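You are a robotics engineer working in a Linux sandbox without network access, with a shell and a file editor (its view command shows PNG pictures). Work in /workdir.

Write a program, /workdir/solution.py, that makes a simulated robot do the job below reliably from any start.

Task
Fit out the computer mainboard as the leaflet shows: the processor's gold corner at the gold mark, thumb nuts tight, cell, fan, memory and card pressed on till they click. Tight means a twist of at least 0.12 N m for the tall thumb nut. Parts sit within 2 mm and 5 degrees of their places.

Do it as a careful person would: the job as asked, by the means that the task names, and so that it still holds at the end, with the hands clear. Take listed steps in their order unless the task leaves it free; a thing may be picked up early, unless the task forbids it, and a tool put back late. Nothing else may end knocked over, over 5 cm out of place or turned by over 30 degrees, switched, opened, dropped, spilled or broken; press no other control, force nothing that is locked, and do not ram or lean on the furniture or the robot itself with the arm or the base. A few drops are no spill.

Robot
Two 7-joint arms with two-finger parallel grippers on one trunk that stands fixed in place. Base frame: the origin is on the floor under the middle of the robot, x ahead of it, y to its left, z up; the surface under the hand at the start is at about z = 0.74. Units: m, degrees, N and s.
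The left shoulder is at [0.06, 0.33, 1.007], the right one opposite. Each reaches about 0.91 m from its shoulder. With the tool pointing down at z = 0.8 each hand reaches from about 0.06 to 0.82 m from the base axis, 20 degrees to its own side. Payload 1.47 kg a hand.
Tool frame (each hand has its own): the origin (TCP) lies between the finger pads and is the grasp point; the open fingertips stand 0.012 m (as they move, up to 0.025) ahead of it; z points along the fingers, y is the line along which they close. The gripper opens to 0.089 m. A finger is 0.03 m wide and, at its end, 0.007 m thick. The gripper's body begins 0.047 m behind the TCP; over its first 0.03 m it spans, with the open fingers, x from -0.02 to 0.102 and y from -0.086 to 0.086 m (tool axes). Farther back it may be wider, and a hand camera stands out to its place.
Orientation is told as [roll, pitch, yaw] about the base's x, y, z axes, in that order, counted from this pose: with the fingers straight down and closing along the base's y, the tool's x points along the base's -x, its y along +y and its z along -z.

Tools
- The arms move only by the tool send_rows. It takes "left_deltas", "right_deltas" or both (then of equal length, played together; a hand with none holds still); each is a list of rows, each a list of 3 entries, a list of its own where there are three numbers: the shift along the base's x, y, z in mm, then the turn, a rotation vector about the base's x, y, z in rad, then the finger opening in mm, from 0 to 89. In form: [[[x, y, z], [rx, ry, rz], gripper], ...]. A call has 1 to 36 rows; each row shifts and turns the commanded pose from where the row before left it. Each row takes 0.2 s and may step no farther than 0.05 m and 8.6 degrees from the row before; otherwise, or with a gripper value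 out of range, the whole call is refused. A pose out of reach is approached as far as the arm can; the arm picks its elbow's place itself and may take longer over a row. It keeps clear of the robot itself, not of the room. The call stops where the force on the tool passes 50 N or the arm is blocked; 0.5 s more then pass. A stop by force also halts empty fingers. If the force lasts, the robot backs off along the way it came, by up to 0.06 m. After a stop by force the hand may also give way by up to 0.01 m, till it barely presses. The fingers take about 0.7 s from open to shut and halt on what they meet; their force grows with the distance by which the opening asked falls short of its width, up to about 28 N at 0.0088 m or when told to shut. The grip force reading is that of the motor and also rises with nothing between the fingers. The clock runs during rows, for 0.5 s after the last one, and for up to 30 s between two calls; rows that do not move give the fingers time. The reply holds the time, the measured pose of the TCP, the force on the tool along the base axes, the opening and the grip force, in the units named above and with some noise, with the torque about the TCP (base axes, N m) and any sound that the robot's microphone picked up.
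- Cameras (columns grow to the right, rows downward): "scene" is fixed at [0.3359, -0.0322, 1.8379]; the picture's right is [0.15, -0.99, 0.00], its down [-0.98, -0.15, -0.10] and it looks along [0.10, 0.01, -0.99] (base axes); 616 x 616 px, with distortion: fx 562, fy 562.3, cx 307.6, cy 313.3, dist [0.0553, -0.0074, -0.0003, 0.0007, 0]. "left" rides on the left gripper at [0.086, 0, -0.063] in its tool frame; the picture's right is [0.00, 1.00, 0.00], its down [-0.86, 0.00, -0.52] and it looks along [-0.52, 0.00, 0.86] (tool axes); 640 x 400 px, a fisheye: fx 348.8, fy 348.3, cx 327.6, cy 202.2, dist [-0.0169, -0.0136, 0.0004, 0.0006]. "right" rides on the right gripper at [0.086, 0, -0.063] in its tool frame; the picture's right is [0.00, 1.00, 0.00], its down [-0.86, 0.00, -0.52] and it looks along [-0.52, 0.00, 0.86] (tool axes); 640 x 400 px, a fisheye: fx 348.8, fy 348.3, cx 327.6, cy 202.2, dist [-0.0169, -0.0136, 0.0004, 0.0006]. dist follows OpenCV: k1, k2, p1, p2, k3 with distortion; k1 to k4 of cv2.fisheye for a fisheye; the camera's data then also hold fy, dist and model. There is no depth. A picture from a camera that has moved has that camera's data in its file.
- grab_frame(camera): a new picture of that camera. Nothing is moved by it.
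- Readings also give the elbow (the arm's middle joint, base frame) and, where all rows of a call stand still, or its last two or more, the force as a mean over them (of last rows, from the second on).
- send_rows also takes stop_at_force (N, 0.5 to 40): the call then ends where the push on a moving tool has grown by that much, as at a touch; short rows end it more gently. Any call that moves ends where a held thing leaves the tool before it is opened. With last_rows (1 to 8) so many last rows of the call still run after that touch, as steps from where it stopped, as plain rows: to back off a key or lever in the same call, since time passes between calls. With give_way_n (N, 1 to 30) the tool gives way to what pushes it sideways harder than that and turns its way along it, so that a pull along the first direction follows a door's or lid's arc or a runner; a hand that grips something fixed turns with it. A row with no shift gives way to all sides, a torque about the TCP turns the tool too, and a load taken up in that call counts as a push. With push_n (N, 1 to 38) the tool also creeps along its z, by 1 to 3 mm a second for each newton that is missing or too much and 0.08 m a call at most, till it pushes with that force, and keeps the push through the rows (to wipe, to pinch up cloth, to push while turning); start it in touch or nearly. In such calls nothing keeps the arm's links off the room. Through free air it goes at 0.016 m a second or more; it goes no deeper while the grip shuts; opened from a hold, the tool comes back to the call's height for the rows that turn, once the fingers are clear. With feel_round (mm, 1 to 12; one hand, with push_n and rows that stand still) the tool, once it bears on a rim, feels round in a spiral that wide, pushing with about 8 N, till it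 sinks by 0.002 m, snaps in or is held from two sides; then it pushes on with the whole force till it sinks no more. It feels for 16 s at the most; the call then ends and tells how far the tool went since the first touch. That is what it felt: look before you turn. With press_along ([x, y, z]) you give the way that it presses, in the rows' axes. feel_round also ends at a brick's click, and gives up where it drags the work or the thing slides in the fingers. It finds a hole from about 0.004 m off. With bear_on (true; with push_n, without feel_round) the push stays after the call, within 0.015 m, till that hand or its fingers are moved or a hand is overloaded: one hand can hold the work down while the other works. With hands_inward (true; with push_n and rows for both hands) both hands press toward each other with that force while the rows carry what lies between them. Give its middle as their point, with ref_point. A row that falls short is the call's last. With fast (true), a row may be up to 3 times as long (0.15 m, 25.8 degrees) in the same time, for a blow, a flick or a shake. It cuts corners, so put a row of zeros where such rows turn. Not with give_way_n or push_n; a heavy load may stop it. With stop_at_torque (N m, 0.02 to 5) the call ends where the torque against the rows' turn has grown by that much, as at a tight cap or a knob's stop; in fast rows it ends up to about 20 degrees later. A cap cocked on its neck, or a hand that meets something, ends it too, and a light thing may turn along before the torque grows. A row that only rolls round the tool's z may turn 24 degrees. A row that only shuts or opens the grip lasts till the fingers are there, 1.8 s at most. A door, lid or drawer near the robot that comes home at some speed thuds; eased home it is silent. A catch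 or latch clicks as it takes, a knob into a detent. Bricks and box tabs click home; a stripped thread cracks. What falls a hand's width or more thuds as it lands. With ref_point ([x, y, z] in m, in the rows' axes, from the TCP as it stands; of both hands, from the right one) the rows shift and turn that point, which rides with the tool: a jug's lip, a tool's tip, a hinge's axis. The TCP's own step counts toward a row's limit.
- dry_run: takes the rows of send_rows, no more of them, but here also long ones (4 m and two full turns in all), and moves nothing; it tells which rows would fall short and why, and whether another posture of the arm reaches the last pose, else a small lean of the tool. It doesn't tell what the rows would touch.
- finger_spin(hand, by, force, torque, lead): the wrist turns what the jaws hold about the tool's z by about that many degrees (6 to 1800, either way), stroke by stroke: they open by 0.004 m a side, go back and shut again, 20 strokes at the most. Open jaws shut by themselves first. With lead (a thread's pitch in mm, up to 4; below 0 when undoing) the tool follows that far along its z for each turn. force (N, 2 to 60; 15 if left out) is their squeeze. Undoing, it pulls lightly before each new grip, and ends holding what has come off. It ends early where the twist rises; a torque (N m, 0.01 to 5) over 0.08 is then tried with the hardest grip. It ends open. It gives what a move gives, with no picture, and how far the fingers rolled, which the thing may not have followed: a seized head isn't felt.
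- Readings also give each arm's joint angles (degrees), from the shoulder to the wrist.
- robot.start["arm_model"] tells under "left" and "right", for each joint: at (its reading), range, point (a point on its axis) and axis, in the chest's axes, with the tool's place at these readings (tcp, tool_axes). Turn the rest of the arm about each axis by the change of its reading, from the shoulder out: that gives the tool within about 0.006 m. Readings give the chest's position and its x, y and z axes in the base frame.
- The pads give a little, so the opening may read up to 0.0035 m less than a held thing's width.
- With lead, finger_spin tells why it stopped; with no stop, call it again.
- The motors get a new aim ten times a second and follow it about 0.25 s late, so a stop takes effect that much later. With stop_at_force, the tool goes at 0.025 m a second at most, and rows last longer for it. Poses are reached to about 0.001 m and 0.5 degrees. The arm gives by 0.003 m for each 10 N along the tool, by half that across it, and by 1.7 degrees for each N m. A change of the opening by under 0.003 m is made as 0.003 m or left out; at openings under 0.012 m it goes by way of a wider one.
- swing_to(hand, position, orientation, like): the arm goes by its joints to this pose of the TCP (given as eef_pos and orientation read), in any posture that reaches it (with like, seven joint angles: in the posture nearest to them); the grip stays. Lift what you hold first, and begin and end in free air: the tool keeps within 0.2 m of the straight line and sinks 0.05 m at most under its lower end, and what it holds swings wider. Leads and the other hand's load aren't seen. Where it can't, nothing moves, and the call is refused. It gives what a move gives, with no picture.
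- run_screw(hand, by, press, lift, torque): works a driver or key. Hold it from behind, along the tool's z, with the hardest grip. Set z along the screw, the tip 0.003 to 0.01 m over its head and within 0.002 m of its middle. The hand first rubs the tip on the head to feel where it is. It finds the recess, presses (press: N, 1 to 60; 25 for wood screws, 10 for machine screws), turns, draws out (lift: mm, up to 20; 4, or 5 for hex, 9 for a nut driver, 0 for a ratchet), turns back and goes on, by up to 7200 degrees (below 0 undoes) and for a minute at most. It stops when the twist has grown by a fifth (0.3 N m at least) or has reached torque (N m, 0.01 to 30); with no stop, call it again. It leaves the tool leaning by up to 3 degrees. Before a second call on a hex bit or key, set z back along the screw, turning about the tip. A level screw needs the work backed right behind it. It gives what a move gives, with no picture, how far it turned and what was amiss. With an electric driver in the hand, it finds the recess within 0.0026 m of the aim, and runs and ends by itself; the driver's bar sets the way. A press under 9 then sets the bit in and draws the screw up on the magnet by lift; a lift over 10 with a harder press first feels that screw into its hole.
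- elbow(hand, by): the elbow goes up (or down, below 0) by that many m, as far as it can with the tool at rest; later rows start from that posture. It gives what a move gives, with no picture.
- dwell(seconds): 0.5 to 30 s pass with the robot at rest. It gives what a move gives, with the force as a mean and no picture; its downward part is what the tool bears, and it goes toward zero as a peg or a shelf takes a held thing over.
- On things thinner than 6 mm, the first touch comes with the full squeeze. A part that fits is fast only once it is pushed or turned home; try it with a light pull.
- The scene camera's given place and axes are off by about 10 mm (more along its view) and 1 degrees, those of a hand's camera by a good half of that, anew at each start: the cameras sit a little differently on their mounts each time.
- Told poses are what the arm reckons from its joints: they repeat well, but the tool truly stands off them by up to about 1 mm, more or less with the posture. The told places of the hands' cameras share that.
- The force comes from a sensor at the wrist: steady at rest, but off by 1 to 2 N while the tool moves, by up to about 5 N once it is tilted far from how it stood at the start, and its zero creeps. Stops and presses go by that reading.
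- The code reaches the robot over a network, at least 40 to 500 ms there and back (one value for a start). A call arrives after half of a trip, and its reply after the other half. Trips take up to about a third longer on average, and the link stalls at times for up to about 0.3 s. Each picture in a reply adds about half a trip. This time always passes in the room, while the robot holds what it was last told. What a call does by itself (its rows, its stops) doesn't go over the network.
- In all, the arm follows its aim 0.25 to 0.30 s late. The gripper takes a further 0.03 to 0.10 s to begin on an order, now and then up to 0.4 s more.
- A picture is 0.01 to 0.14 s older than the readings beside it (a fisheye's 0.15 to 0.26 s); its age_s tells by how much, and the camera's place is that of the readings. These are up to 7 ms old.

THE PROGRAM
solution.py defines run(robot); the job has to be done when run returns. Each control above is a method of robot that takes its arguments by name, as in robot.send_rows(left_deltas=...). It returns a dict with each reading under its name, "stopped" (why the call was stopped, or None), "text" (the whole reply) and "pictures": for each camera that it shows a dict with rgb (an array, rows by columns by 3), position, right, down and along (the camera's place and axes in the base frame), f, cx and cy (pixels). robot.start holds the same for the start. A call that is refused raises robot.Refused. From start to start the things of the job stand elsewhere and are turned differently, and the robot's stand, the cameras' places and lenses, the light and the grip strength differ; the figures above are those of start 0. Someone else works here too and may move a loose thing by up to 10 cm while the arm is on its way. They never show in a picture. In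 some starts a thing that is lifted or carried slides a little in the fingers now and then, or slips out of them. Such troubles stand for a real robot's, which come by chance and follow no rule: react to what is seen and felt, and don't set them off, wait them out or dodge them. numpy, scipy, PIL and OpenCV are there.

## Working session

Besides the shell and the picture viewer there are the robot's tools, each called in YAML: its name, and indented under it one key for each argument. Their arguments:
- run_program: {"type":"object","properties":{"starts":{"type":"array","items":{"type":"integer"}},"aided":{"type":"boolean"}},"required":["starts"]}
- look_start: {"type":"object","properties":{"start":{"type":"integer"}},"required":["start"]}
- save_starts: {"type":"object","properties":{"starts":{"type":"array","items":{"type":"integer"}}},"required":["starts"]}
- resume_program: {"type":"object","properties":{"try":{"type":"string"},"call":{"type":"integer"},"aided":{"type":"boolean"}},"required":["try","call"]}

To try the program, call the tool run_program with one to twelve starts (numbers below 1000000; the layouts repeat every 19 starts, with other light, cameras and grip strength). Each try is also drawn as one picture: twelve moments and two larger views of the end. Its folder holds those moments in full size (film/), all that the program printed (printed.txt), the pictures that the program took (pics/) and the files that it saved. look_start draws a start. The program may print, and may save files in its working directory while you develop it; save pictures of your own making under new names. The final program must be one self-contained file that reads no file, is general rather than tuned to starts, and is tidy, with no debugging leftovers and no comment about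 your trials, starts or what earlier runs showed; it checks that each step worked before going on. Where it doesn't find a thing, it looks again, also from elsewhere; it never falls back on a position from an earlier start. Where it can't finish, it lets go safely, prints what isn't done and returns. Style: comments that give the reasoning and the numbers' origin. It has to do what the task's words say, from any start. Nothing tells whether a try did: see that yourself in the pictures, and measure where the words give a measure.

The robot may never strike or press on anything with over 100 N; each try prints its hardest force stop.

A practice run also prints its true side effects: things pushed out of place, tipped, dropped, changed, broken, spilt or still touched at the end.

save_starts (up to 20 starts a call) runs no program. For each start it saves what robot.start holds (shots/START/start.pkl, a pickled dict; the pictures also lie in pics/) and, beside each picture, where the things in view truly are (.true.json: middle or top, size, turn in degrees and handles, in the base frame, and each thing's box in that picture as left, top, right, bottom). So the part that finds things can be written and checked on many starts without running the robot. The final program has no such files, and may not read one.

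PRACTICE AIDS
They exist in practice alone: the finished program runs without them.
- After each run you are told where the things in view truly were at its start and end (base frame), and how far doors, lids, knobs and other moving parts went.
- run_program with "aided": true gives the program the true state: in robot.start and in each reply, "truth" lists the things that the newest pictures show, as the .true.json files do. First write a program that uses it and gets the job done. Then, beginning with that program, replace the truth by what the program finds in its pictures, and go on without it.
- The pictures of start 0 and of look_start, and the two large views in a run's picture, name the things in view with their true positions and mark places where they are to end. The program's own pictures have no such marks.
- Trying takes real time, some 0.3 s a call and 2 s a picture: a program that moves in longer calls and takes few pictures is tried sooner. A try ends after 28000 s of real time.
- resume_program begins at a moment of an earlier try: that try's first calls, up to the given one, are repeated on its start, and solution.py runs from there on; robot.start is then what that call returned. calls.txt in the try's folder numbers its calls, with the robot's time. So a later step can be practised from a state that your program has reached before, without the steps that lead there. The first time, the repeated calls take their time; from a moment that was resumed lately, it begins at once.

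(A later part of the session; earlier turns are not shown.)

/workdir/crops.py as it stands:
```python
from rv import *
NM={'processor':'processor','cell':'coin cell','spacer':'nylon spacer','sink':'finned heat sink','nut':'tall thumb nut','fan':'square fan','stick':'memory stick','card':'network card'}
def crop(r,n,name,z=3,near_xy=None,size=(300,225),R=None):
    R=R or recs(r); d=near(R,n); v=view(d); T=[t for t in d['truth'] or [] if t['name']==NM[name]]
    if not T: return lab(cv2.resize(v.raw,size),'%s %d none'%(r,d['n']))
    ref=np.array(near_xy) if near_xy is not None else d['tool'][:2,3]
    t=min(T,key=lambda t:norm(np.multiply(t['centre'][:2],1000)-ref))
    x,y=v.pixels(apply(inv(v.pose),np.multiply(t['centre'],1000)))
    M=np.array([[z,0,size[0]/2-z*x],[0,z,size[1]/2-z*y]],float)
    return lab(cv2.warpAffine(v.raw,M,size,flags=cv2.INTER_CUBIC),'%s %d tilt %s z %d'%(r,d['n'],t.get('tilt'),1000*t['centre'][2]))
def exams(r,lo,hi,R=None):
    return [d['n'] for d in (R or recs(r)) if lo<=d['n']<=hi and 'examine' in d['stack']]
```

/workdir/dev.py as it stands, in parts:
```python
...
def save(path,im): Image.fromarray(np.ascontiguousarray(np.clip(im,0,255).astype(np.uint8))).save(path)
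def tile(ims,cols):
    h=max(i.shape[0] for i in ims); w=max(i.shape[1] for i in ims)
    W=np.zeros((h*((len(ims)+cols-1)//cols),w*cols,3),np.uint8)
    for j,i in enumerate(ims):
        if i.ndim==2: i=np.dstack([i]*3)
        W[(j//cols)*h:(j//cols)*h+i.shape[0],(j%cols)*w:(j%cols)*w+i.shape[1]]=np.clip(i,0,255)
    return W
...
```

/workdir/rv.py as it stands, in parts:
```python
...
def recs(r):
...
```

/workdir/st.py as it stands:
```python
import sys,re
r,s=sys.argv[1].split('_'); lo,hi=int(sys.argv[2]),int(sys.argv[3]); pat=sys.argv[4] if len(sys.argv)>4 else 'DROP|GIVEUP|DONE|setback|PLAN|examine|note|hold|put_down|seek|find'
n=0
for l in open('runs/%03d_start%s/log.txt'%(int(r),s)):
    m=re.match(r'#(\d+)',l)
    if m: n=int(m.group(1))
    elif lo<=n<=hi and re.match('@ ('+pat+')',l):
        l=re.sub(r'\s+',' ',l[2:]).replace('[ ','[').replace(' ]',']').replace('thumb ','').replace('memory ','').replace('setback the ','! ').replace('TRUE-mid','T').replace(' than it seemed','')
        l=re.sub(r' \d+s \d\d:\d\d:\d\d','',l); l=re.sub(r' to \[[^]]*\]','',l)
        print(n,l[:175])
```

run_program:
  starts: [199,204,205,206,207,208,191,195,196,200]
  aided: true

```text
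start 199: the program ran to its end; ended at 1861 s after 1061 calls; force stops 0; side effects: none; picture: runs/026_start199/film.png
truly, at the start (base frame, m): computer mainboard middle [0.656, 0.104, 0.761], turned 84.0 degrees; processor middle [0.521, 0.297, 0.753], turned -84.0 degrees; finned heat sink middle [0.452, 0.184, 0.759], turned 0.0 degrees; nylon spacer middle [0.597, 0.494, 0.746], turned 96.0 degrees; nylon spacer middle [0.731, 0.37, 0.746], turned 139.0 degrees; nylon spacer middle [0.603, 0.368, 0.75], turned -83.0 degrees; nylon spacer middle [0.51, 0.413, 0.75], turned -130.0 degrees; coin cell middle [0.512, 0.382, 0.753], turned -84.0 degrees; tall thumb nut middle [0.666, 0.545, 0.747], turned 51.0 degrees; tall thumb nut middle [0.781, 0.376, 0.747], turned -67.0 degrees; tall thumb nut middle [0.653, 0.341, 0.766], turned 96.0 degrees; tall thumb nut middle [0.732, 0.334, 0.748], turned 179.0 degrees; square fan middle [0.551, -0.306, 0.747], turned -66.0 degrees; memory stick middle [0.688, -0.065, 0.761], turned -95.0 degrees; memory stick middle [0.684, -0.107, 0.761], turned -95.0 degrees; network card middle [0.754, -0.222, 0.751], turned 81.0 degrees
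truly, at the end (base frame, m): computer mainboard middle [0.656, 0.104, 0.761], turned 84.0 degrees; finned heat sink middle [0.622, 0.09, 0.783], turned 83.0 degrees; nylon spacer middle [0.664, 0.123, 0.762], turned 62.0 degrees; nylon spacer middle [0.58, 0.056, 0.762], turned -119.0 degrees; nylon spacer middle [0.655, 0.048, 0.762], turned -161.0 degrees; coin cell middle [0.691, 0.042, 0.759], turned 119.0 degrees; tall thumb nut middle [0.581, 0.056, 0.793], turned -89.0 degrees; tall thumb nut middle [0.664, 0.123, 0.793], turned 89.0 degrees; tall thumb nut middle [0.589, 0.131, 0.793], turned 82.0 degrees; tall thumb nut middle [0.655, 0.048, 0.793], turned 3.0 degrees; square fan middle [0.622, 0.09, 0.805], turned 83.0 degrees; memory stick middle [0.64, 0.16, 0.775], turned 84.0 degrees; memory stick middle [0.642, 0.179, 0.775], turned 84.0 degrees; network card middle [0.724, 0.066, 0.789], turned 84.0 degrees; peg rest middle [0.583, 0.358, 0.748], turned -84.0 degrees

start 204: the program ran to its end; ended at 1594 s after 940 calls; force stops 0; side effects: none; picture: runs/026_start204/film.png
truly, at the start (base frame, m): computer mainboard middle [0.602, 0.108, 0.761], turned -92.0 degrees; processor middle [0.56, 0.305, 0.753], turned -90.0 degrees; finned heat sink middle [0.487, -0.095, 0.759], turned -142.0 degrees; nylon spacer middle [0.47, 0.36, 0.746], turned -104.0 degrees; nylon spacer middle [0.759, 0.239, 0.746], turned 147.0 degrees; nylon spacer middle [0.472, 0.41, 0.746], turned -44.0 degrees; nylon spacer middle [0.448, 0.241, 0.746], turned 55.0 degrees; coin cell middle [0.56, 0.39, 0.753], turned -90.0 degrees; tall thumb nut middle [0.659, 0.414, 0.752], turned 128.0 degrees; tall thumb nut middle [0.8, 0.405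, 0.747], turned 46.0 degrees; tall thumb nut middle [0.678, 0.339, 0.752], turned -149.0 degrees; tall thumb nut middle [0.713, 0.257, 0.75], turned -61.0 degrees; square fan middle [0.426, -0.237, 0.747], turned 29.0 degrees; memory stick middle [0.653, -0.048, 0.761], turned -82.0 degrees; memory stick middle [0.658, -0.09, 0.761], turned -82.0 degrees; network card middle [0.712, -0.113, 0.751], turned -176.0 degrees
truly, at the end (base frame, m): computer mainboard middle [0.601, 0.108, 0.761], turned -92.0 degrees; finned heat sink middle [0.635, 0.125, 0.783], turned 88.0 degrees; nylon spacer middle [0.597, 0.164, 0.762], turned 127.0 degrees; nylon spacer middle [0.673, 0.161, 0.762], turned -137.0 degrees; nylon spacer middle [0.595, 0.088, 0.762], turned 129.0 degrees; coin cell middle [0.561, 0.167, 0.759], turned 179.0 degrees; tall thumb nut middle [0.598, 0.164, 0.793], turned -146.0 degrees; tall thumb nut middle [0.673, 0.161, 0.793], turned -146.0 degrees; tall thumb nut middle [0.595, 0.089, 0.793], turned -160.0 degrees; tall thumb nut middle [0.67, 0.086, 0.793], turned 36.0 degrees; square fan middle [0.635, 0.125, 0.805], turned 88.0 degrees; memory stick middle [0.621, 0.035, 0.775], turned -92.0 degrees; memory stick middle [0.622, 0.054, 0.775], turned -92.0 degrees; network card middle [0.531, 0.14, 0.789], turned -92.0 degrees; peg rest middle [0.628, 0.36, 0.748], turned -90.0 degrees

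start 205: the program ran to its end; ended at 1848 s after 1062 calls; force stops 0; side effects: none; picture: runs/026_start205/film.png
truly, at the start (base frame, m): computer mainboard middle [0.638, -0.034, 0.761], turned -96.0 degrees; processor middle [0.541, 0.151, 0.753], turned -91.0 degrees; finned heat sink middle [0.397, -0.239, 0.759], turned -125.0 degrees; nylon spacer middle [0.714, 0.362, 0.746], turned 44.0 degrees; nylon spacer middle [0.484, 0.001, 0.746], turned -148.0 degrees; nylon spacer middle [0.47, 0.065, 0.746], turned 32.0 degrees; nylon spacer middle [0.645, 0.39, 0.746], turned -98.0 degrees; coin cell middle [0.543, 0.236, 0.753], turned -91.0 degrees; tall thumb nut middle [0.65, 0.258, 0.751], turned -71.0 degrees; tall thumb nut middle [0.859, 0.211, 0.747], turned 69.0 degrees; tall thumb nut middle [0.718, 0.175, 0.749], turned 24.0 degrees; tall thumb nut middle [0.761, 0.172, 0.748], turned -89.0 degrees; square fan middle [0.455, -0.12, 0.747], turned 100.0 degrees; memory stick middle [0.689, -0.257, 0.761], turned -96.0 degrees; memory stick middle [0.685, -0.299, 0.761], turned -96.0 degrees; network card middle [0.67, -0.434, 0.751], turned 175.0 degrees
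truly, at the end (base frame, m): computer mainboard middle [0.638, -0.034, 0.761], turned -96.0 degrees; finned heat sink middle [0.672, -0.02, 0.783], turned -97.0 degrees; nylon spacer middle [0.63, -0.052, 0.762], turned -94.0 degrees; nylon spacer middle [0.713, 0.014, 0.762], turned 90.0 degrees; nylon spacer middle [0.638, 0.022, 0.762], turned 173.0 degrees; coin cell middle [0.603, 0.028, 0.759], turned -96.0 degrees; tall thumb nut middle [0.63, -0.053, 0.793], turned -131.0 degrees; tall thumb nut middle [0.713, 0.014, 0.793], turned 111.0 degrees; tall thumb nut middle [0.705, -0.061, 0.793], turned 77.0 degrees; tall thumb nut middle [0.639, 0.022, 0.793], turned -123.0 degrees; square fan middle [0.672, -0.02, 0.805], turned -6.0 degrees; memory stick middle [0.654, -0.09, 0.775], turned -96.0 degrees; memory stick middle [0.652, -0.109, 0.775], turned -96.0 degrees; network card middle [0.57, 0.003, 0.789], turned -96.0 degrees; peg rest middle [0.611, 0.204, 0.748], turned -91.0 degrees; card rest middle [0.681, -0.333, 0.746], turned -96.0 degrees

start 206: the program ran to its end; ended at 419 s after 251 calls; force stops 0; side effects: none; picture: runs/026_start206/film.png
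truly, at the start (base frame, m): computer mainboard middle [0.605, 0.005, 0.761], turned -87.0 degrees; processor middle [0.457, 0.239, 0.753], turned -98.0 degrees; finned heat sink middle [0.453, -0.182, 0.759], turned -165.0 degrees; nylon spacer middle [0.758, 0.063, 0.746], turned -136.0 degrees; nylon spacer middle [0.592, 0.224, 0.75], turned -92.0 degrees; nylon spacer middle [0.759, -0.057, 0.746], turned -165.0 degrees; nylon spacer middle [0.563, 0.248, 0.75], turned -171.0 degrees; coin cell middle [0.469, 0.323, 0.753], turned -98.0 degrees; tall thumb nut middle [0.727, 0.304, 0.747], turned 142.0 degrees; tall thumb nut middle [0.639, 0.328, 0.75], turned -23.0 degrees; tall thumb nut middle [0.754, 0.172, 0.748], turned -57.0 degrees; tall thumb nut middle [0.666, 0.178, 0.748], turned 160.0 degrees; square fan middle [0.449, -0.295, 0.747], turned 54.0 degrees; memory stick middle [0.66, -0.191, 0.761], turned -85.0 degrees; memory stick middle [0.663, -0.233, 0.761], turned -85.0 degrees; network card middle [0.716, -0.299, 0.752], turned 57.0 degrees
truly, at the end (base frame, m): computer mainboard middle [0.605, 0.005, 0.761], turned -87.0 degrees; processor middle [0.636, 0.025, 0.762], turned -87.0 degrees; finned heat sink middle [0.453, -0.182, 0.759], turned -165.0 degrees; nylon spacer middle [0.758, 0.063, 0.746], turned -136.0 degrees; nylon spacer middle [0.595, 0.224, 0.75], turned -92.0 degrees; nylon spacer middle [0.759, -0.057, 0.746], turned -165.0 degrees; nylon spacer middle [0.566, 0.248, 0.75], turned -171.0 degrees; coin cell middle [0.465, 0.322, 0.754], turned -94.0 degrees; tall thumb nut middle [0.727, 0.304, 0.747], turned 142.0 degrees; tall thumb nut middle [0.643, 0.327, 0.75], turned -39.0 degrees; tall thumb nut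 middle [0.754, 0.172, 0.748], turned -57.0 degrees; tall thumb nut middle [0.666, 0.178, 0.748], turned 160.0 degrees; square fan middle [0.449, -0.295, 0.747], turned 54.0 degrees; memory stick middle [0.66, -0.191, 0.761], turned -85.0 degrees; memory stick middle [0.663, -0.233, 0.761], turned -85.0 degrees; network card middle [0.716, -0.299, 0.752], turned 57.0 degrees

start 207: the program ran to its end; ended at 1668 s after 992 calls; force stops 0; side effects: none; picture: runs/026_start207/film.png
truly, at the start (base frame, m): computer mainboard middle [0.622, 0.051, 0.761], turned -88.0 degrees; processor middle [0.56, 0.255, 0.753], turned -90.0 degrees; finned heat sink middle [0.423, -0.084, 0.759], turned -73.0 degrees; nylon spacer middle [0.477, 0.406, 0.746], turned 143.0 degrees; nylon spacer middle [0.39, 0.283, 0.746], turned 34.0 degrees; nylon spacer middle [0.418, 0.171, 0.746], turned 153.0 degrees; nylon spacer middle [0.684, 0.312, 0.75], turned 94.0 degrees; coin cell middle [0.56, 0.34, 0.753], turned -90.0 degrees; tall thumb nut middle [0.829, 0.389, 0.747], turned 61.0 degrees; tall thumb nut middle [0.74, 0.34, 0.75], turned 35.0 degrees; tall thumb nut middle [0.729, 0.288, 0.75], turned 24.0 degrees; tall thumb nut middle [0.667, 0.207, 0.75], turned -124.0 degrees; square fan middle [0.442, -0.319, 0.747], turned -110.0 degrees; memory stick middle [0.674, -0.102, 0.761], turned -91.0 degrees; memory stick middle [0.673, -0.144, 0.761], turned -91.0 degrees; network card middle [0.628, -0.232, 0.751], turned 95.0 degrees
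truly, at the end (base frame, m): computer mainboard middle [0.621, 0.052, 0.761], turned -88.0 degrees; finned heat sink middle [0.652, 0.071, 0.783], turned -88.0 degrees; nylon spacer middle [0.613, 0.107, 0.762], turned 35.0 degrees; nylon spacer middle [0.616, 0.032, 0.762], turned -159.0 degrees; nylon spacer middle [0.689, 0.109, 0.762], turned -77.0 degrees; coin cell middle [0.577, 0.108, 0.759], turned 92.0 degrees; tall thumb nut middle [0.691, 0.035, 0.793], turned 93.0 degrees; tall thumb nut middle [0.614, 0.107, 0.793], turned 53.0 degrees; tall thumb nut middle [0.616, 0.032, 0.793], turned 174.0 degrees; tall thumb nut middle [0.689, 0.11, 0.793], turned -108.0 degrees; square fan middle [0.652, 0.071, 0.805], turned -178.0 degrees; memory stick middle [0.645, -0.002, 0.775], turned -88.0 degrees; memory stick middle [0.646, -0.02, 0.775], turned -88.0 degrees; network card middle [0.549, 0.079, 0.789], turned -88.0 degrees; peg rest middle [0.629, 0.31, 0.748], turned -90.0 degrees; card rest middle [0.673, -0.177, 0.746], turned -91.0 degrees

start 208: the program ran to its end; ended at 512 s after 262 calls; force stops 0; side effects: none; picture: runs/026_start208/film.png
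truly, at the start (base frame, m): computer mainboard middle [0.643, 0.056, 0.761], turned -94.0 degrees; processor middle [0.56, 0.255, 0.753], turned -90.0 degrees; finned heat sink middle [0.461, -0.171, 0.759], turned -163.0 degrees; nylon spacer middle [0.483, 0.421, 0.746], turned -123.0 degrees; nylon spacer middle [0.456, 0.249, 0.746], turned -30.0 degrees; nylon spacer middle [0.45, 0.145, 0.746], turned 86.0 degrees; nylon spacer middle [0.753, 0.245, 0.746], turned -159.0 degrees; coin cell middle [0.56, 0.34, 0.753], turned -90.0 degrees; tall thumb nut middle [0.784, 0.361, 0.748], turned 136.0 degrees; tall thumb nut middle [0.733, 0.31, 0.749], turned -164.0 degrees; tall thumb nut middle [0.696, 0.286, 0.766], turned 90.0 degrees; tall thumb nut middle [0.649, 0.259, 0.752], turned -76.0 degrees; square fan middle [0.418, -0.287, 0.747], turned 102.0 degrees; memory stick middle [0.683, -0.105, 0.761], turned -90.0 degrees; memory stick middle [0.683, -0.147, 0.761], turned -90.0 degrees; network card middle [0.814, -0.298, 0.748], turned -151.0 degrees
truly, at the end (base frame, m): computer mainboard middle [0.643, 0.056, 0.761], turned -94.0 degrees; processor middle [0.676, 0.072, 0.762], turned -94.0 degrees; finned heat sink middle [0.461, -0.171, 0.759], turned -163.0 degrees; nylon spacer middle [0.483, 0.421, 0.746], turned -123.0 degrees; nylon spacer middle [0.456, 0.249, 0.746], turned -30.0 degrees; nylon spacer middle [0.45, 0.145, 0.746], turned 86.0 degrees; nylon spacer middle [0.753, 0.245, 0.746], turned -159.0 degrees; coin cell middle [0.552, 0.34, 0.752], turned -91.0 degrees; tall thumb nut middle [0.784, 0.361, 0.748], turned 136.0 degrees; tall thumb nut middle [0.733, 0.31, 0.749], turned 122.0 degrees; tall thumb nut middle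 [0.696, 0.286, 0.766], turned 90.0 degrees; tall thumb nut middle [0.651, 0.259, 0.751], turned -11.0 degrees; square fan middle [0.418, -0.287, 0.747], turned 102.0 degrees; memory stick middle [0.683, -0.105, 0.761], turned -90.0 degrees; memory stick middle [0.683, -0.147, 0.761], turned -90.0 degrees; network card middle [0.814, -0.298, 0.748], turned -151.0 degrees

start 191: the program ran to its end; ended at 1563 s after 941 calls; force stops 0; side effects: none; picture: runs/026_start191/film.png
truly, at the start (base frame, m): computer mainboard middle [0.618, -0.035, 0.761], turned -90.0 degrees; processor middle [0.56, 0.155, 0.753], turned -90.0 degrees; finned heat sink middle [0.431, -0.222, 0.759], turned 128.0 degrees; nylon spacer middle [0.453, 0.045, 0.746], turned -147.0 degrees; nylon spacer middle [0.478, 0.338, 0.746], turned -2.0 degrees; nylon spacer middle [0.773, 0.194, 0.746], turned -116.0 degrees; nylon spacer middle [0.468, 0.218, 0.746], turned -69.0 degrees; coin cell middle [0.56, 0.24, 0.753], turned -90.0 degrees; tall thumb nut middle [0.67, 0.281, 0.752], turned 67.0 degrees; tall thumb nut middle [0.706, 0.185, 0.752], turned -69.0 degrees; tall thumb nut middle [0.739, 0.154, 0.75], turned 8.0 degrees; tall thumb nut middle [0.755, 0.077, 0.748], turned -136.0 degrees; square fan middle [0.499, -0.342, 0.747], turned -21.0 degrees; memory stick middle [0.69, -0.194, 0.761], turned -89.0 degrees; memory stick middle [0.69, -0.236, 0.761], turned -89.0 degrees; network card middle [0.645, -0.441, 0.748], turned 170.0 degrees
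truly, at the end (base frame, m): computer mainboard middle [0.618, -0.035, 0.761], turned -90.0 degrees; processor middle [0.649, -0.016, 0.762], turned -90.0 degrees; finned heat sink middle [0.65, -0.017, 0.783], turned -90.0 degrees; nylon spacer middle [0.687, 0.02, 0.762], turned 177.0 degrees; nylon spacer middle [0.612, 0.021, 0.762], turned 24.0 degrees; nylon spacer middle [0.611, -0.054, 0.762], turned -81.0 degrees; coin cell middle [0.575, 0.023, 0.759], turned -89.0 degrees; tall thumb nut middle [0.687, 0.021, 0.793], turned 83.0 degrees; tall thumb nut middle [0.612, 0.021, 0.793], turned 96.0 degrees; tall thumb nut middle [0.612, -0.054, 0.793], turned -101.0 degrees; tall thumb nut middle [0.687, -0.054, 0.793], turned 157.0 degrees; square fan middle [0.65, -0.017, 0.805], turned 0.0 degrees; memory stick middle [0.64, -0.089, 0.774], turned -90.0 degrees; memory stick middle [0.64, -0.108, 0.774], turned -90.0 degrees; network card middle [0.546, -0.005, 0.789], turned -90.0 degrees; peg rest middle [0.628, 0.21, 0.748], turned -90.0 degrees

start 195: the program ran to its end; ended at 2162 s after 1091 calls; force stops 0; side effects: none; picture: runs/026_start195/film.png
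truly, at the start (base frame, m): computer mainboard middle [0.583, 0.095, 0.761], turned 86.0 degrees; processor middle [0.56, 0.305, 0.753], turned -90.0 degrees; finned heat sink middle [0.38, -0.037, 0.759], turned -39.0 degrees; nylon spacer middle [0.497, 0.241, 0.746], turned 135.0 degrees; nylon spacer middle [0.592, 0.455, 0.75], turned -160.0 degrees; nylon spacer middle [0.494, 0.392, 0.746], turned -54.0 degrees; nylon spacer middle [0.396, 0.262, 0.746], turned 52.0 degrees; coin cell middle [0.56, 0.39, 0.753], turned -90.0 degrees; tall thumb nut middle [0.821, 0.373, 0.747], turned 72.0 degrees; tall thumb nut middle [0.743, 0.323, 0.749], turned 149.0 degrees; tall thumb nut middle [0.663, 0.306, 0.752], turned 54.0 degrees; tall thumb nut middle [0.754, 0.201, 0.748], turned -47.0 degrees; square fan middle [0.494, -0.227, 0.747], turned -58.0 degrees; memory stick middle [0.656, -0.062, 0.761], turned -89.0 degrees; memory stick middle [0.657, -0.104, 0.761], turned -89.0 degrees; network card middle [0.738, -0.22, 0.751], turned 16.0 degrees
truly, at the end (base frame, m): computer mainboard middle [0.583, 0.095, 0.761], turned 86.0 degrees; finned heat sink middle [0.55, 0.079, 0.783], turned 86.0 degrees; nylon spacer middle [0.509, 0.044, 0.762], turned 65.0 degrees; nylon spacer middle [0.515, 0.119, 0.762], turned 156.0 degrees; nylon spacer middle [0.585, 0.039, 0.762], turned -129.0 degrees; nylon spacer middle [0.59, 0.114, 0.762], turned -36.0 degrees; coin cell middle [0.621, 0.034, 0.759], turned 176.0 degrees; tall thumb nut middle [0.585, 0.039, 0.793], turned -168.0 degrees; tall thumb nut middle [0.59, 0.114, 0.793], turned -85.0 degrees; tall thumb nut middle [0.515, 0.119, 0.793], turned -145.0 degrees; tall thumb nut middle [0.51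, 0.044, 0.793], turned -159.0 degrees; square fan middle [0.55, 0.079, 0.805], turned -94.0 degrees; memory stick middle [0.565, 0.149, 0.774], turned 86.0 degrees; memory stick middle [0.566, 0.169, 0.774], turned 86.0 degrees; network card middle [0.652, 0.061, 0.789], turned 86.0 degrees; peg rest middle [0.628, 0.36, 0.748], turned -90.0 degrees

start 196: the program ran to its end; ended at 1863 s after 958 calls; force stops 0; side effects: none; picture: runs/026_start196/film.png
truly, at the start (base frame, m): computer mainboard middle [0.602, 0.101, 0.761], turned -91.0 degrees; processor middle [0.56, 0.305, 0.753], turned -90.0 degrees; finned heat sink middle [0.447, -0.115, 0.759], turned 37.0 degrees; nylon spacer middle [0.737, 0.145, 0.746], turned 132.0 degrees; nylon spacer middle [0.467, 0.198, 0.746], turned 7.0 degrees; nylon spacer middle [0.762, 0.405, 0.746], turned -24.0 degrees; nylon spacer middle [0.749, 0.078, 0.746], turned -25.0 degrees; coin cell middle [0.56, 0.39, 0.753], turned -90.0 degrees; tall thumb nut middle [0.708, 0.524, 0.747], turned 3.0 degrees; tall thumb nut middle [0.705, 0.446, 0.752], turned -89.0 degrees; tall thumb nut middle [0.658, 0.322, 0.752], turned -73.0 degrees; tall thumb nut middle [0.718, 0.306, 0.751], turned 2.0 degrees; square fan middle [0.572, -0.317, 0.747], turned -42.0 degrees; memory stick middle [0.648, -0.079, 0.761], turned -91.0 degrees; memory stick middle [0.647, -0.121, 0.761], turned -91.0 degrees; network card middle [0.664, -0.214, 0.752], turned -91.0 degrees
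truly, at the end (base frame, m): computer mainboard middle [0.601, 0.101, 0.761], turned -90.0 degrees; finned heat sink middle [0.633, 0.119, 0.783], turned 89.0 degrees; nylon spacer middle [0.596, 0.082, 0.762], turned -69.0 degrees; nylon spacer middle [0.596, 0.156, 0.762], turned 157.0 degrees; nylon spacer middle [0.672, 0.155, 0.762], turned 68.0 degrees; coin cell middle [0.56, 0.159, 0.759], turned 179.0 degrees; tall thumb nut middle [0.671, 0.081, 0.793], turned 53.0 degrees; tall thumb nut middle [0.671, 0.156, 0.793], turned -144.0 degrees; tall thumb nut middle [0.596, 0.156, 0.793], turned 99.0 degrees; tall thumb nut middle [0.596, 0.081, 0.793], turned -87.0 degrees; square fan middle [0.633, 0.119, 0.805], turned -90.0 degrees; memory stick middle [0.623, 0.028, 0.775], turned -90.0 degrees; memory stick middle [0.623, 0.046, 0.775], turned -91.0 degrees; network card middle [0.53, 0.131, 0.789], turned -90.0 degrees; peg rest middle [0.628, 0.36, 0.748], turned -90.0 degrees; card rest middle [0.646, -0.153, 0.746], turned -91.0 degrees

start 200: the program ran to its end; ended at 2305 s after 1138 calls; force stops 0; side effects: none; picture: runs/026_start200/film.png
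truly, at the start (base frame, m): computer mainboard middle [0.666, 0.054, 0.761], turned -85.0 degrees; processor middle [0.51, 0.248, 0.753], turned -85.0 degrees; finned heat sink middle [0.563, -0.178, 0.759], turned -101.0 degrees; nylon spacer middle [0.654, 0.253, 0.75], turned -141.0 degrees; nylon spacer middle [0.477, 0.385, 0.75], turned -132.0 degrees; nylon spacer middle [0.52, 0.154, 0.746], turned 99.0 degrees; nylon spacer middle [0.763, 0.381, 0.746], turned -70.0 degrees; coin cell middle [0.503, 0.332, 0.753], turned -85.0 degrees; tall thumb nut middle [0.819, 0.35, 0.748], turned 65.0 degrees; tall thumb nut middle [0.643, 0.366, 0.752], turned -8.0 degrees; tall thumb nut middle [0.691, 0.299, 0.749], turned -135.0 degrees; tall thumb nut middle [0.68, 0.22, 0.75], turned -71.0 degrees; square fan middle [0.504, -0.347, 0.747], turned -127.0 degrees; memory stick middle [0.733, -0.106, 0.761], turned -90.0 degrees; memory stick middle [0.733, -0.148, 0.761], turned -90.0 degrees; network card middle [0.766, -0.262, 0.752], turned -118.0 degrees
truly, at the end (base frame, m): computer mainboard middle [0.666, 0.055, 0.761], turned -85.0 degrees; finned heat sink middle [0.696, 0.076, 0.783], turned -85.0 degrees; nylon spacer middle [0.73, 0.116, 0.762], turned -150.0 degrees; nylon spacer middle [0.662, 0.035, 0.762], turned -61.0 degrees; nylon spacer middle [0.655, 0.109, 0.762], turned 27.0 degrees; coin cell middle [0.619, 0.109, 0.759], turned 102.0 degrees; tall thumb nut middle [0.737, 0.041, 0.793], turned -12.0 degrees; tall thumb nut middle [0.655, 0.109, 0.793], turned 51.0 degrees; tall thumb nut middle [0.73, 0.116, 0.793], turned 58.0 degrees; tall thumb nut middle [0.662, 0.035, 0.793], turned -151.0 degrees; square fan middle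 [0.696, 0.076, 0.805], turned -85.0 degrees; memory stick middle [0.694, -0.016, 0.776], turned -85.0 degrees; memory stick middle [0.693, 0.003, 0.774], turned -85.0 degrees; network card middle [0.592, 0.078, 0.789], turned -85.0 degrees; peg rest middle [0.571, 0.31, 0.748], turned -85.0 degrees
```

```bash
cd /workdir; python sm.py 26; python st.py 26_206 125 9999 | cut -c1-170; echo; python st.py 26_208 125 9999 | cut -c1-170
```

```text
== 026_start191 +processor +cell +spacerx4 +sink +nutx4 +fan +stickx2 +card 
  END left: {} calls 941 1763 s wall, 80 s cpu 229 MB
== 026_start195 [#80 the right arm was stopped (right hand): the arm was blocked; the command] +processor +cell +spacerx4 +sink +nut oth +nutx2 oth +nut +fan +stickx2 +card 
  END left: {} calls 1091 2350 s wall, 78 s cpu 245 MB
== 026_start196 +processor +cell +spacerx4 +sink +nutx3 stage +nut +fan +stickx2 +card 
  END left: {} calls 958 2063 s wall, 79 s cpu 235 MB
== 026_start199 +processor [#135 the left arm was stopped in row 3 (left hand): the held thing left the t] +cell +spacerx4 +sink +nutx4 +fan stage +stick stage +stick +card 
  END left: {} calls 1061 1977 s wall, 85 s cpu 248 MB
== 026_start200 +processor +cell +spacerx2 nohold +spacerx2 +sink SLIP#418 oth +nut oth +nut stage +nut SLIP#792 +nut +fan +stickx2 +card 
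  END left: {} calls 1138 2295 s wall, 87 s cpu 244 MB
== 026_start204 +processor +cell +spacerx4 +sink +nutx3 oth +nut +fan +stickx2 +card 
  END left: {} calls 940 1810 s wall, 68 s cpu 254 MB
== 026_start205 +processor +cell +spacer nohold SLIP#237 +spacerx3 +sink +nutx4 +fan +stick oth +stick +card 
  END left: {} calls 1062 1964 s wall, 97 s cpu 263 MB
== 026_start206 +processor [#135 the left arm was stopped in row 3 (left hand): the held thing left the t] 
  END left: {'cell': 1, 'spacer': 4, 'heat sink': 1, 'thumb nut': 4, 'fan': 1, 'memory stick': 2, 'card': 1} calls 251 527 s wall, 55 s cpu 240 MB
== 026_start207 +processor +cell +spacerx4 +sink +nut SLIP#437 oth +nutx3 +fan +stickx2 +card 
  END left: {} calls 992 1852 s wall, 76 s cpu 242 MB
== 026_start208 +processor SLIP#137 gone 
  END left: {'cell': 1, 'spacer': 4, 'heat sink': 1, 'thumb nut': 4, 'fan': 1, 'memory stick': 2, 'card': 1} calls 262 609 s wall, 86 s cpu 208 MB
126 PLAN cell [469.5 323.5 752.6] left g0(F w20 c0.0) cost 11.3 
131 examine cell [469.8 323.6 751.] yaw -0.0 tilt 0.0 share 1.00 ev 32 rest 0 T [-0.8 -0.6 0.4] tilt 0 yaw -98.0 moved [0.3 0.1 0.] 0s 
135 ! left arm was stopped in row 3 (left hand): the held thing left the tool; the commanded pose is now the measured one 
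175 note False cell [748.6 182. 740.] yaw 0.0 tilt 0.0 share 0.56 ev 4 rest 0 T [-283.6 140. 12.4] tilt 75 yaw -94.0 
175 find cell False 2s 
214 find cell False 3s 
249 find cell False 2s 

127 PLAN cell [559.7 340.6 752.5] left g0(F w20 c0.0) cost 11.3 
132 examine cell [559.7 340.4 750.9] yaw -0.0 tilt 0.0 share 1.00 ev 32 rest 0 T [0.3 -0.4 0.5] tilt 0 yaw -90.0 moved [0. -0.2 -0.] 0s 
136 hold True 20.0 of 20.0 [0.5 0. 0.2] 
137 ! cell has slipped out of the fingers 
137 seek cell [560.4 340.9 769.7] 
143 note True cell [520.1 307.8 754.1] yaw -179.7 tilt 93.6 share 1.00 ev 32 rest 3 T [30.3 32.2 -2.] tilt 41 yaw -91.0 
143 PLAN NUDGE cell [520.1 307.8 754.1] yaw -179.7 tilt 93.6 share 1.00 ev 32 rest 3 T [30.3 32.2 -2.] tilt 41 yaw -91.0 1s 
148 examine cell [520.1 345.6 753.6] yaw -179.8 tilt 94.5 share 0.66 ev 16 rest 3 T [30.3 -5.6 -1.5] tilt 41 yaw -91.0 moved [-0. 37.8 -0.5] 2s 
148 PLAN NUDGE cell [520.1 345.6 753.6] yaw -179.8 tilt 94.5 share 0.66 ev 16 rest 3 T [30.3 -5.6 -1.5] tilt 41 yaw -91.0 1s 
153 seek cell [521.7 345.6 753.5] 
159 note True cell [521.3 287.7 753.9] yaw -0.0 tilt 85.5 share 1.00 ev 32 rest 3 T [29.2 52.3 -2.] tilt 41 yaw -91.0 
159 PLAN NUDGE cell [521.3 287.7 753.9] yaw -0.0 tilt 85.5 share 1.00 ev 32 rest 3 T [29.2 52.3 -2.] tilt 41 yaw -91.0 1s 
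164 ! cell is not where it was 
164 seek cell [522.8 287.7 754.] 
170 note True cell [521. 337. 754.] yaw 0.3 tilt 85.8 share 1.00 ev 32 rest 3 T [29.4 3. -2.1] tilt 41 yaw -91.0 
170 PLAN NUDGE cell [521. 337. 754.] yaw 0.3 tilt 85.8 share 1.00 ev 32 rest 3 T [29.4 3. -2.1] tilt 41 yaw -91.0 1s 
175 examine cell [520.3 341.5 753.9] yaw -179.9 tilt 94.6 share 0.69 ev 17 rest 3 T [30.1 -1.5 -1.8] tilt 41 yaw -91.0 moved [-0.7 4.5 -0.3] 2s 
175 PLAN NUDGE cell [520.3 341.5 753.9] yaw -179.9 tilt 94.6 share 0.69 ev 17 rest 3 T [30.1 -1.5 -1.8] tilt 41 yaw -91.0 1s 
180 seek cell [521.9 341.5 753.8] 
186 note True cell [524.5 390.3 754.1] yaw -1.7 tilt 94.7 share 1.00 ev 32 rest 3 T [29.1 -50.4 -2.] tilt 41 yaw -91.0 
186 PLAN NUDGE cell [524.5 390.3 754.1] yaw -1.7 tilt 94.7 share 1.00 ev 32 rest 3 T [29.1 -50.4 -2.] tilt 41 yaw -91.0 1s 
191 examine cell [547.2 409.5 753.] yaw 89.7 tilt 83.0 share 0.62 ev 14 rest 3 T [4.8 -71.1 -1.2] tilt 41 yaw -91.0 moved [24.3 20.7 -0.8] 2s 
191 PLAN NUDGE cell [547.2 409.5 753.] yaw 89.7 tilt 83.0 share 0.62 ev 14 rest 3 T [4.8 -71.1 -1.2] tilt 41 yaw -91.0 1s 
196 seek cell [547.2 411.1 753.2] 
202 note True cell [523.1 397.1 754.] yaw 179.9 tilt 90.0 share 0.98 ev 31 rest 3 T [30.5 -57.1 -2.] tilt 41 yaw -91.0 
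202 PLAN NUDGE cell [523.1 397.1 754.] yaw 179.9 tilt 90.0 share 0.98 ev 31 rest 3 T [30.5 -57.1 -2.] tilt 41 yaw -91.0 1s 
207 examine cell [542.5 409.6 753.9] yaw 90.4 tilt 85.4 share 0.64 ev 15 rest 3 T [9.6 -71.2 -2.] tilt 41 yaw -91.0 moved [21. 14.1 -0.] 2s 
207 PLAN NUDGE cell [542.5 409.6 753.9] yaw 90.4 tilt 85.4 share 0.64 ev 15 rest 3 T [9.6 -71.2 -2.] tilt 41 yaw -91.0 1s 
212 seek cell [542.4 411.2 754.] 
218 note True cell [525.6 398.4 754.] yaw -2.1 tilt 90.4 share 1.00 ev 16 rest 3 T [28. -58.4 -2.] tilt 41 yaw -91.0 
218 PLAN NUDGE cell [525.6 398.4 754.] yaw -2.1 tilt 90.4 share 1.00 ev 16 rest 3 T [28. -58.4 -2.] tilt 41 yaw -91.0 1s 
223 examine cell [573.5 410.3 752.9] yaw 89.3 tilt 86.5 share 0.61 ev 13 rest 3 T [-21.5 -71.9 -1.] tilt 41 yaw -91.0 moved [49.5 13.4 -1.] 2s 
223 PLAN NUDGE cell [573.5 410.3 752.9] yaw 89.3 tilt 86.5 share 0.61 ev 13 rest 3 T [-21.5 -71.9 -1.] tilt 41 yaw -91.0 1s 
228 seek cell [573.5 411.9 753.] 
234 note True cell [520.8 377.3 754.2] yaw 178.8 tilt 95.6 share 0.96 ev 22 rest 3 T [29.6 -37.3 -2.1] tilt 41 yaw -91.0 
234 PLAN NUDGE cell [520.8 377.3 754.2] yaw 178.8 tilt 95.6 share 0.96 ev 22 rest 3 T [29.6 -37.3 -2.1] tilt 41 yaw -91.0 1s 
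239 examine cell [571.4 263.7 760.6] yaw -178.2 tilt 91.2 share 0.76 ev 20 rest 3 T [-21. 76.2 -8.6] tilt 41 yaw -91.0 moved [50.6 -113.5 6.5] 2s 
239 PLAN NUDGE cell [571.4 263.7 760.6] yaw -178.2 tilt 91.2 share 0.76 ev 20 rest 3 T [-21. 76.2 -8.6] tilt 41 yaw -91.0 1s 
244 seek cell [573. 263.8 760.6] 
250 note True cell [520.8 253. 754.] yaw -179.9 tilt 96.2 share 1.00 ev 23 rest 3 T [29.6 87. -1.8] tilt 41 yaw -91.0 
250 PLAN NUDGE cell [520.8 253. 754.] yaw -179.9 tilt 96.2 share 1.00 ev 23 rest 3 T [29.6 87. -1.8] tilt 41 yaw -91.0 1s 
255 examine cell [505.1 322.2 750.] yaw 172.3 tilt 90.0 share 1.00 ev 16 rest 3 T [45.4 18. 2.] tilt 41 yaw -91.0 moved [-15.8 69. -3.8] 2s 
255 PLAN NUDGE cell [505.1 322.2 750.] yaw 172.3 tilt 90.0 share 1.00 ev 16 rest 3 T [45.4 18. 2.] tilt 41 yaw -91.0 1s 
```

```bash
cd /workdir && for s in 206 199; do ./lg 26_$s | awk '/^#132/{p=1} /^#13[7]/{exit} p' | cut -c1-230; done;  ./lg 26_208 | awk '/^#133/{p=1} /^#13[8]/{exit} p' | cut -c1-230; ./lg 26_204 | awk '/PLAN cell/{p=1} /insert/{if(p)exit} p' | tail -8| cut -c1-200; grep -c "left the tool" runs/02[2456]*/log.txt | grep -v ':0'; python st.py 26_199 135 200; python - <<'E'
from crops import *
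ims=[]
for r,ns in ('26_206',(131,139,142,145)),('26_208',(132,140,143,146)):
    R=recs(r)
    for n in ns: ims.append(crop(r,n,'cell',4,None,(300,240),R))
save('v/a.png',tile(ims,4))
E
```

```text
#132 L 3 [0.8 -0.2 -9.8] g32.0 -> [470.2,323.2,812.1] [0.2,-0.2,-90.1] F [-0.2,0.5,0.7] T [-0.08,-0.01,0.02] o32.0 0.1 
#133 L 12 [-0.4 0.4 -27.4] g32.0 {'F': 5} -> [470.1,323.4,785.2] [0.2,0.0,-89.9] F [-0.1,0.6,1.3] T [-0.11,-0.01,0.01] o32.0 0.1 
#134 L 17 [-0.3 0.2 -8.5] g32.0 {'F': 3} -> [470.3,323.2,776.3] [0.2,0.0,-89.9] F [-0.5,0.2,0.7] T [-0.05,-0.07,0.01] o32.0 0.1 
#135 L 3 [0 0 0] g10.0 -> [469.0,323.0,776.1] [-0.2,0.2,-90.0] F [0.6,-0.5,2.1] T [-0.02,-0.03,0.01] o10.4 0.5 ['stopped in row 3 (left hand): the held thing left the tool'] 
@ setback the left arm was stopped in row 3 (left hand): the held thing left the tool; the commanded pose is now the measured one
@ PRINT the left arm was stopped in row 3 (left hand): the held thing left the tool; the commanded pose is now the measured one; trying again
@ survey 11
#136 L 3 [0. 0. 20.] g10.0 -> [468.2,322.8,795.0] [-0.3,0.3,-89.9] F [-0.2,0.5,0.7] T [-0.09,-0.02,0.02] o10.4 0.0 
#132 L 3 [0.6 -0.3 -10.] g32.0 -> [512.8,382.0,811.5] [0.0,-0.1,-74.9] F [0.1,0.1,0.3] T [-0.03,0.0,0.0] o32.0 0.1 
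#133 L 11 [-0.3 -0.5 -26.6] g32.0 {'F': 5} -> [512.8,381.2,784.5] [0.0,-0.1,-74.9] F [0.2,0.2,0.3] T [-0.03,0.02,0.0] o32.0 0.0 
#134 L 15 [-0.3 0.3 -7.6] g32.0 {'F': 3} -> [513.2,380.8,777.1] [0.0,0.2,-75.2] F [0.1,0.2,0.2] T [-0.03,0.01,-0.01] o32.0 0.1 
#135 L 3 [0 0 0] g10.0 -> [513.8,381.1,779.4] [0.0,0.2,-75.2] F [0.0,0.3,1.6] T [-0.03,0.04,-0.01] o10.0 0.2 ['stopped in row 3 (left hand): the held thing left the tool'] 
@ setback the left arm was stopped in row 3 (left hand): the held thing left the tool; the commanded pose is now the measured one
@ PRINT the left arm was stopped in row 3 (left hand): the held thing left the tool; the commanded pose is now the measured one; trying again
@ survey 11
#136 L 3 [0. 0. 20.] g10.0 -> [514.1,381.4,799.4] [0.0,0.2,-75.2] F [0.0,0.1,0.0] T [-0.01,-0.01,-0.01] o10.0 0.1 
#133 L 3 [0.3 -0.3 -10.2] g32.0 -> [560.3,340.6,811.0] [0.0,0.1,-90.1] F [0.1,-0.1,0.6] T [0.01,0.01,-0.02] o32.0 0.1 
#134 L 11 [-0.6 -0.2 -26.7] g32.0 {'F': 5} -> [558.7,340.2,784.0] [0.0,0.1,-90.1] F [0.3,-0.3,0.8] T [0.06,0.05,-0.01] o32.0 0.0 
#135 L 15 [1. 0.2 -7.7] g32.0 {'F': 3} -> [560.5,339.9,776.5] [0.3,-0.3,-89.6] F [0.0,-0.1,0.6] T [0.03,-0.01,-0.01] o32.0 0.0 
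#136 L 3 [0 0 0] g10.0 -> [560.5,339.9,776.5] [0.3,-0.3,-89.6] F [0.1,-0.3,0.8] T [0.05,0.01,-0.01] o20.0 23.5 
@ hold True 20.0 of 20.0 [0.5 0. 0.2]
#137 L 7 [0. 0. 20.] g10.0 {'F': 10} -> [560.3,340.4,793.7] [0.3,-0.3,-89.5] F [-0.1,-0.2,0.5] T [0.05,0.0,-0.01] o10.0 0.0 ['stopped in row 5 (left hand): the held thing left the tool'] 
@ setback the cell has slipped out of the fingers
@ PRINT the cell has slipped out of the fingers; trying again
@ seek cell [560.4 340.9 769.7]
@ examine cell [560.1 390. 751.1] yaw -0.0 tilt 0.0 share 1.00 ev 32 rest 0 TRUE-mid [-0.1 0. 0.3] tilt 0 yaw -90.0 moved [0.4 -0.2 0.3] 0s
#132 L 3 [0.4 -0.5 -9.9] g32.0 -> [560.1,389.8,811.1] [0.0,0.0,-180.0] F [-0.1,-0.1,0.0] T [0.01,-0.01,0.02] o32.1 0.2 
#133 L 11 [0. 0.2 -26.6] g32.0 {'F': 5} -> [559.9,389.5,784.3] [0.0,0.0,-180.0] F [-0.1,-0.1,0.1] T [0.01,-0.01,0.03] o32.1 0.1 
#134 L 16 [0.2 0.5 -7.8] g32.0 {'F': 3} -> [560.1,390.1,776.2] [0.0,0.0,-180.0] F [-0.1,0.0,0.2] T [0.0,-0.01,0.03] o32.1 0.0 
#135 L 3 [0 0 0] g10.0 -> [560.1,390.1,776.2] [0.0,0.0,-180.0] F [-0.1,-0.1,0.2] T [0.02,-0.01,0.02] o20.1 24.6 
@ hold True 20.1 of 20.0 [0. 0. -0.3]
#136 L 7 [0. 0. 20.] g10.0 {'F': 10} -> [560.0,389.4,795.9] [0.0,0.0,-180.0] F [0.0,0.0,-0.1] T [0.0,0.01,0.02] o20.1 24.2 
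#137 L 3 [0. 0. 25.] g10.0 -> [560.2,389.5,821.0] [0.0,0.0,-180.0] F [-0.1,-0.1,-0.1] T [0.02,-0.01,0.03] o20.1 24.1 
runs/022_start1/log.txt:1
runs/022_start2/log.txt:2
runs/022_start8/log.txt:2
runs/024_start105/log.txt:2
runs/024_start109/log.txt:10
runs/024_start110/log.txt:2
runs/024_start112/log.txt:2
runs/024_start113/log.txt:12
runs/024_start97/log.txt:4
runs/025_start109/log.txt:1
runs/026_start199/log.txt:3
runs/026_start200/log.txt:2
runs/026_start206/log.txt:3
runs/026_start207/log.txt:1
runs/026_start208/log.txt:1
135 ! left arm was stopped in row 3 (left hand): the held thing left the tool; the commanded pose is now the measured one 
175 note True cell [509.3 380.6 751.] yaw -0.0 tilt 0.0 share 1.00 ev 32 rest 0 T [0.7 0.4 0.4] tilt 0 yaw -84.0 
175 PLAN cell [509.3 380.6 752.6] left g0(F w20 c0.0) cost 15.0 
182 examine cell [509.8 380.5 751.] yaw -0.0 tilt 0.0 share 1.00 ev 32 rest 0 T [0.2 0.5 0.4] tilt 0 yaw -84.0 moved [0.6 -0.1 0.] 0s 
186 hold True 19.6 of 20.0 [0. 0. -0.1] 
```

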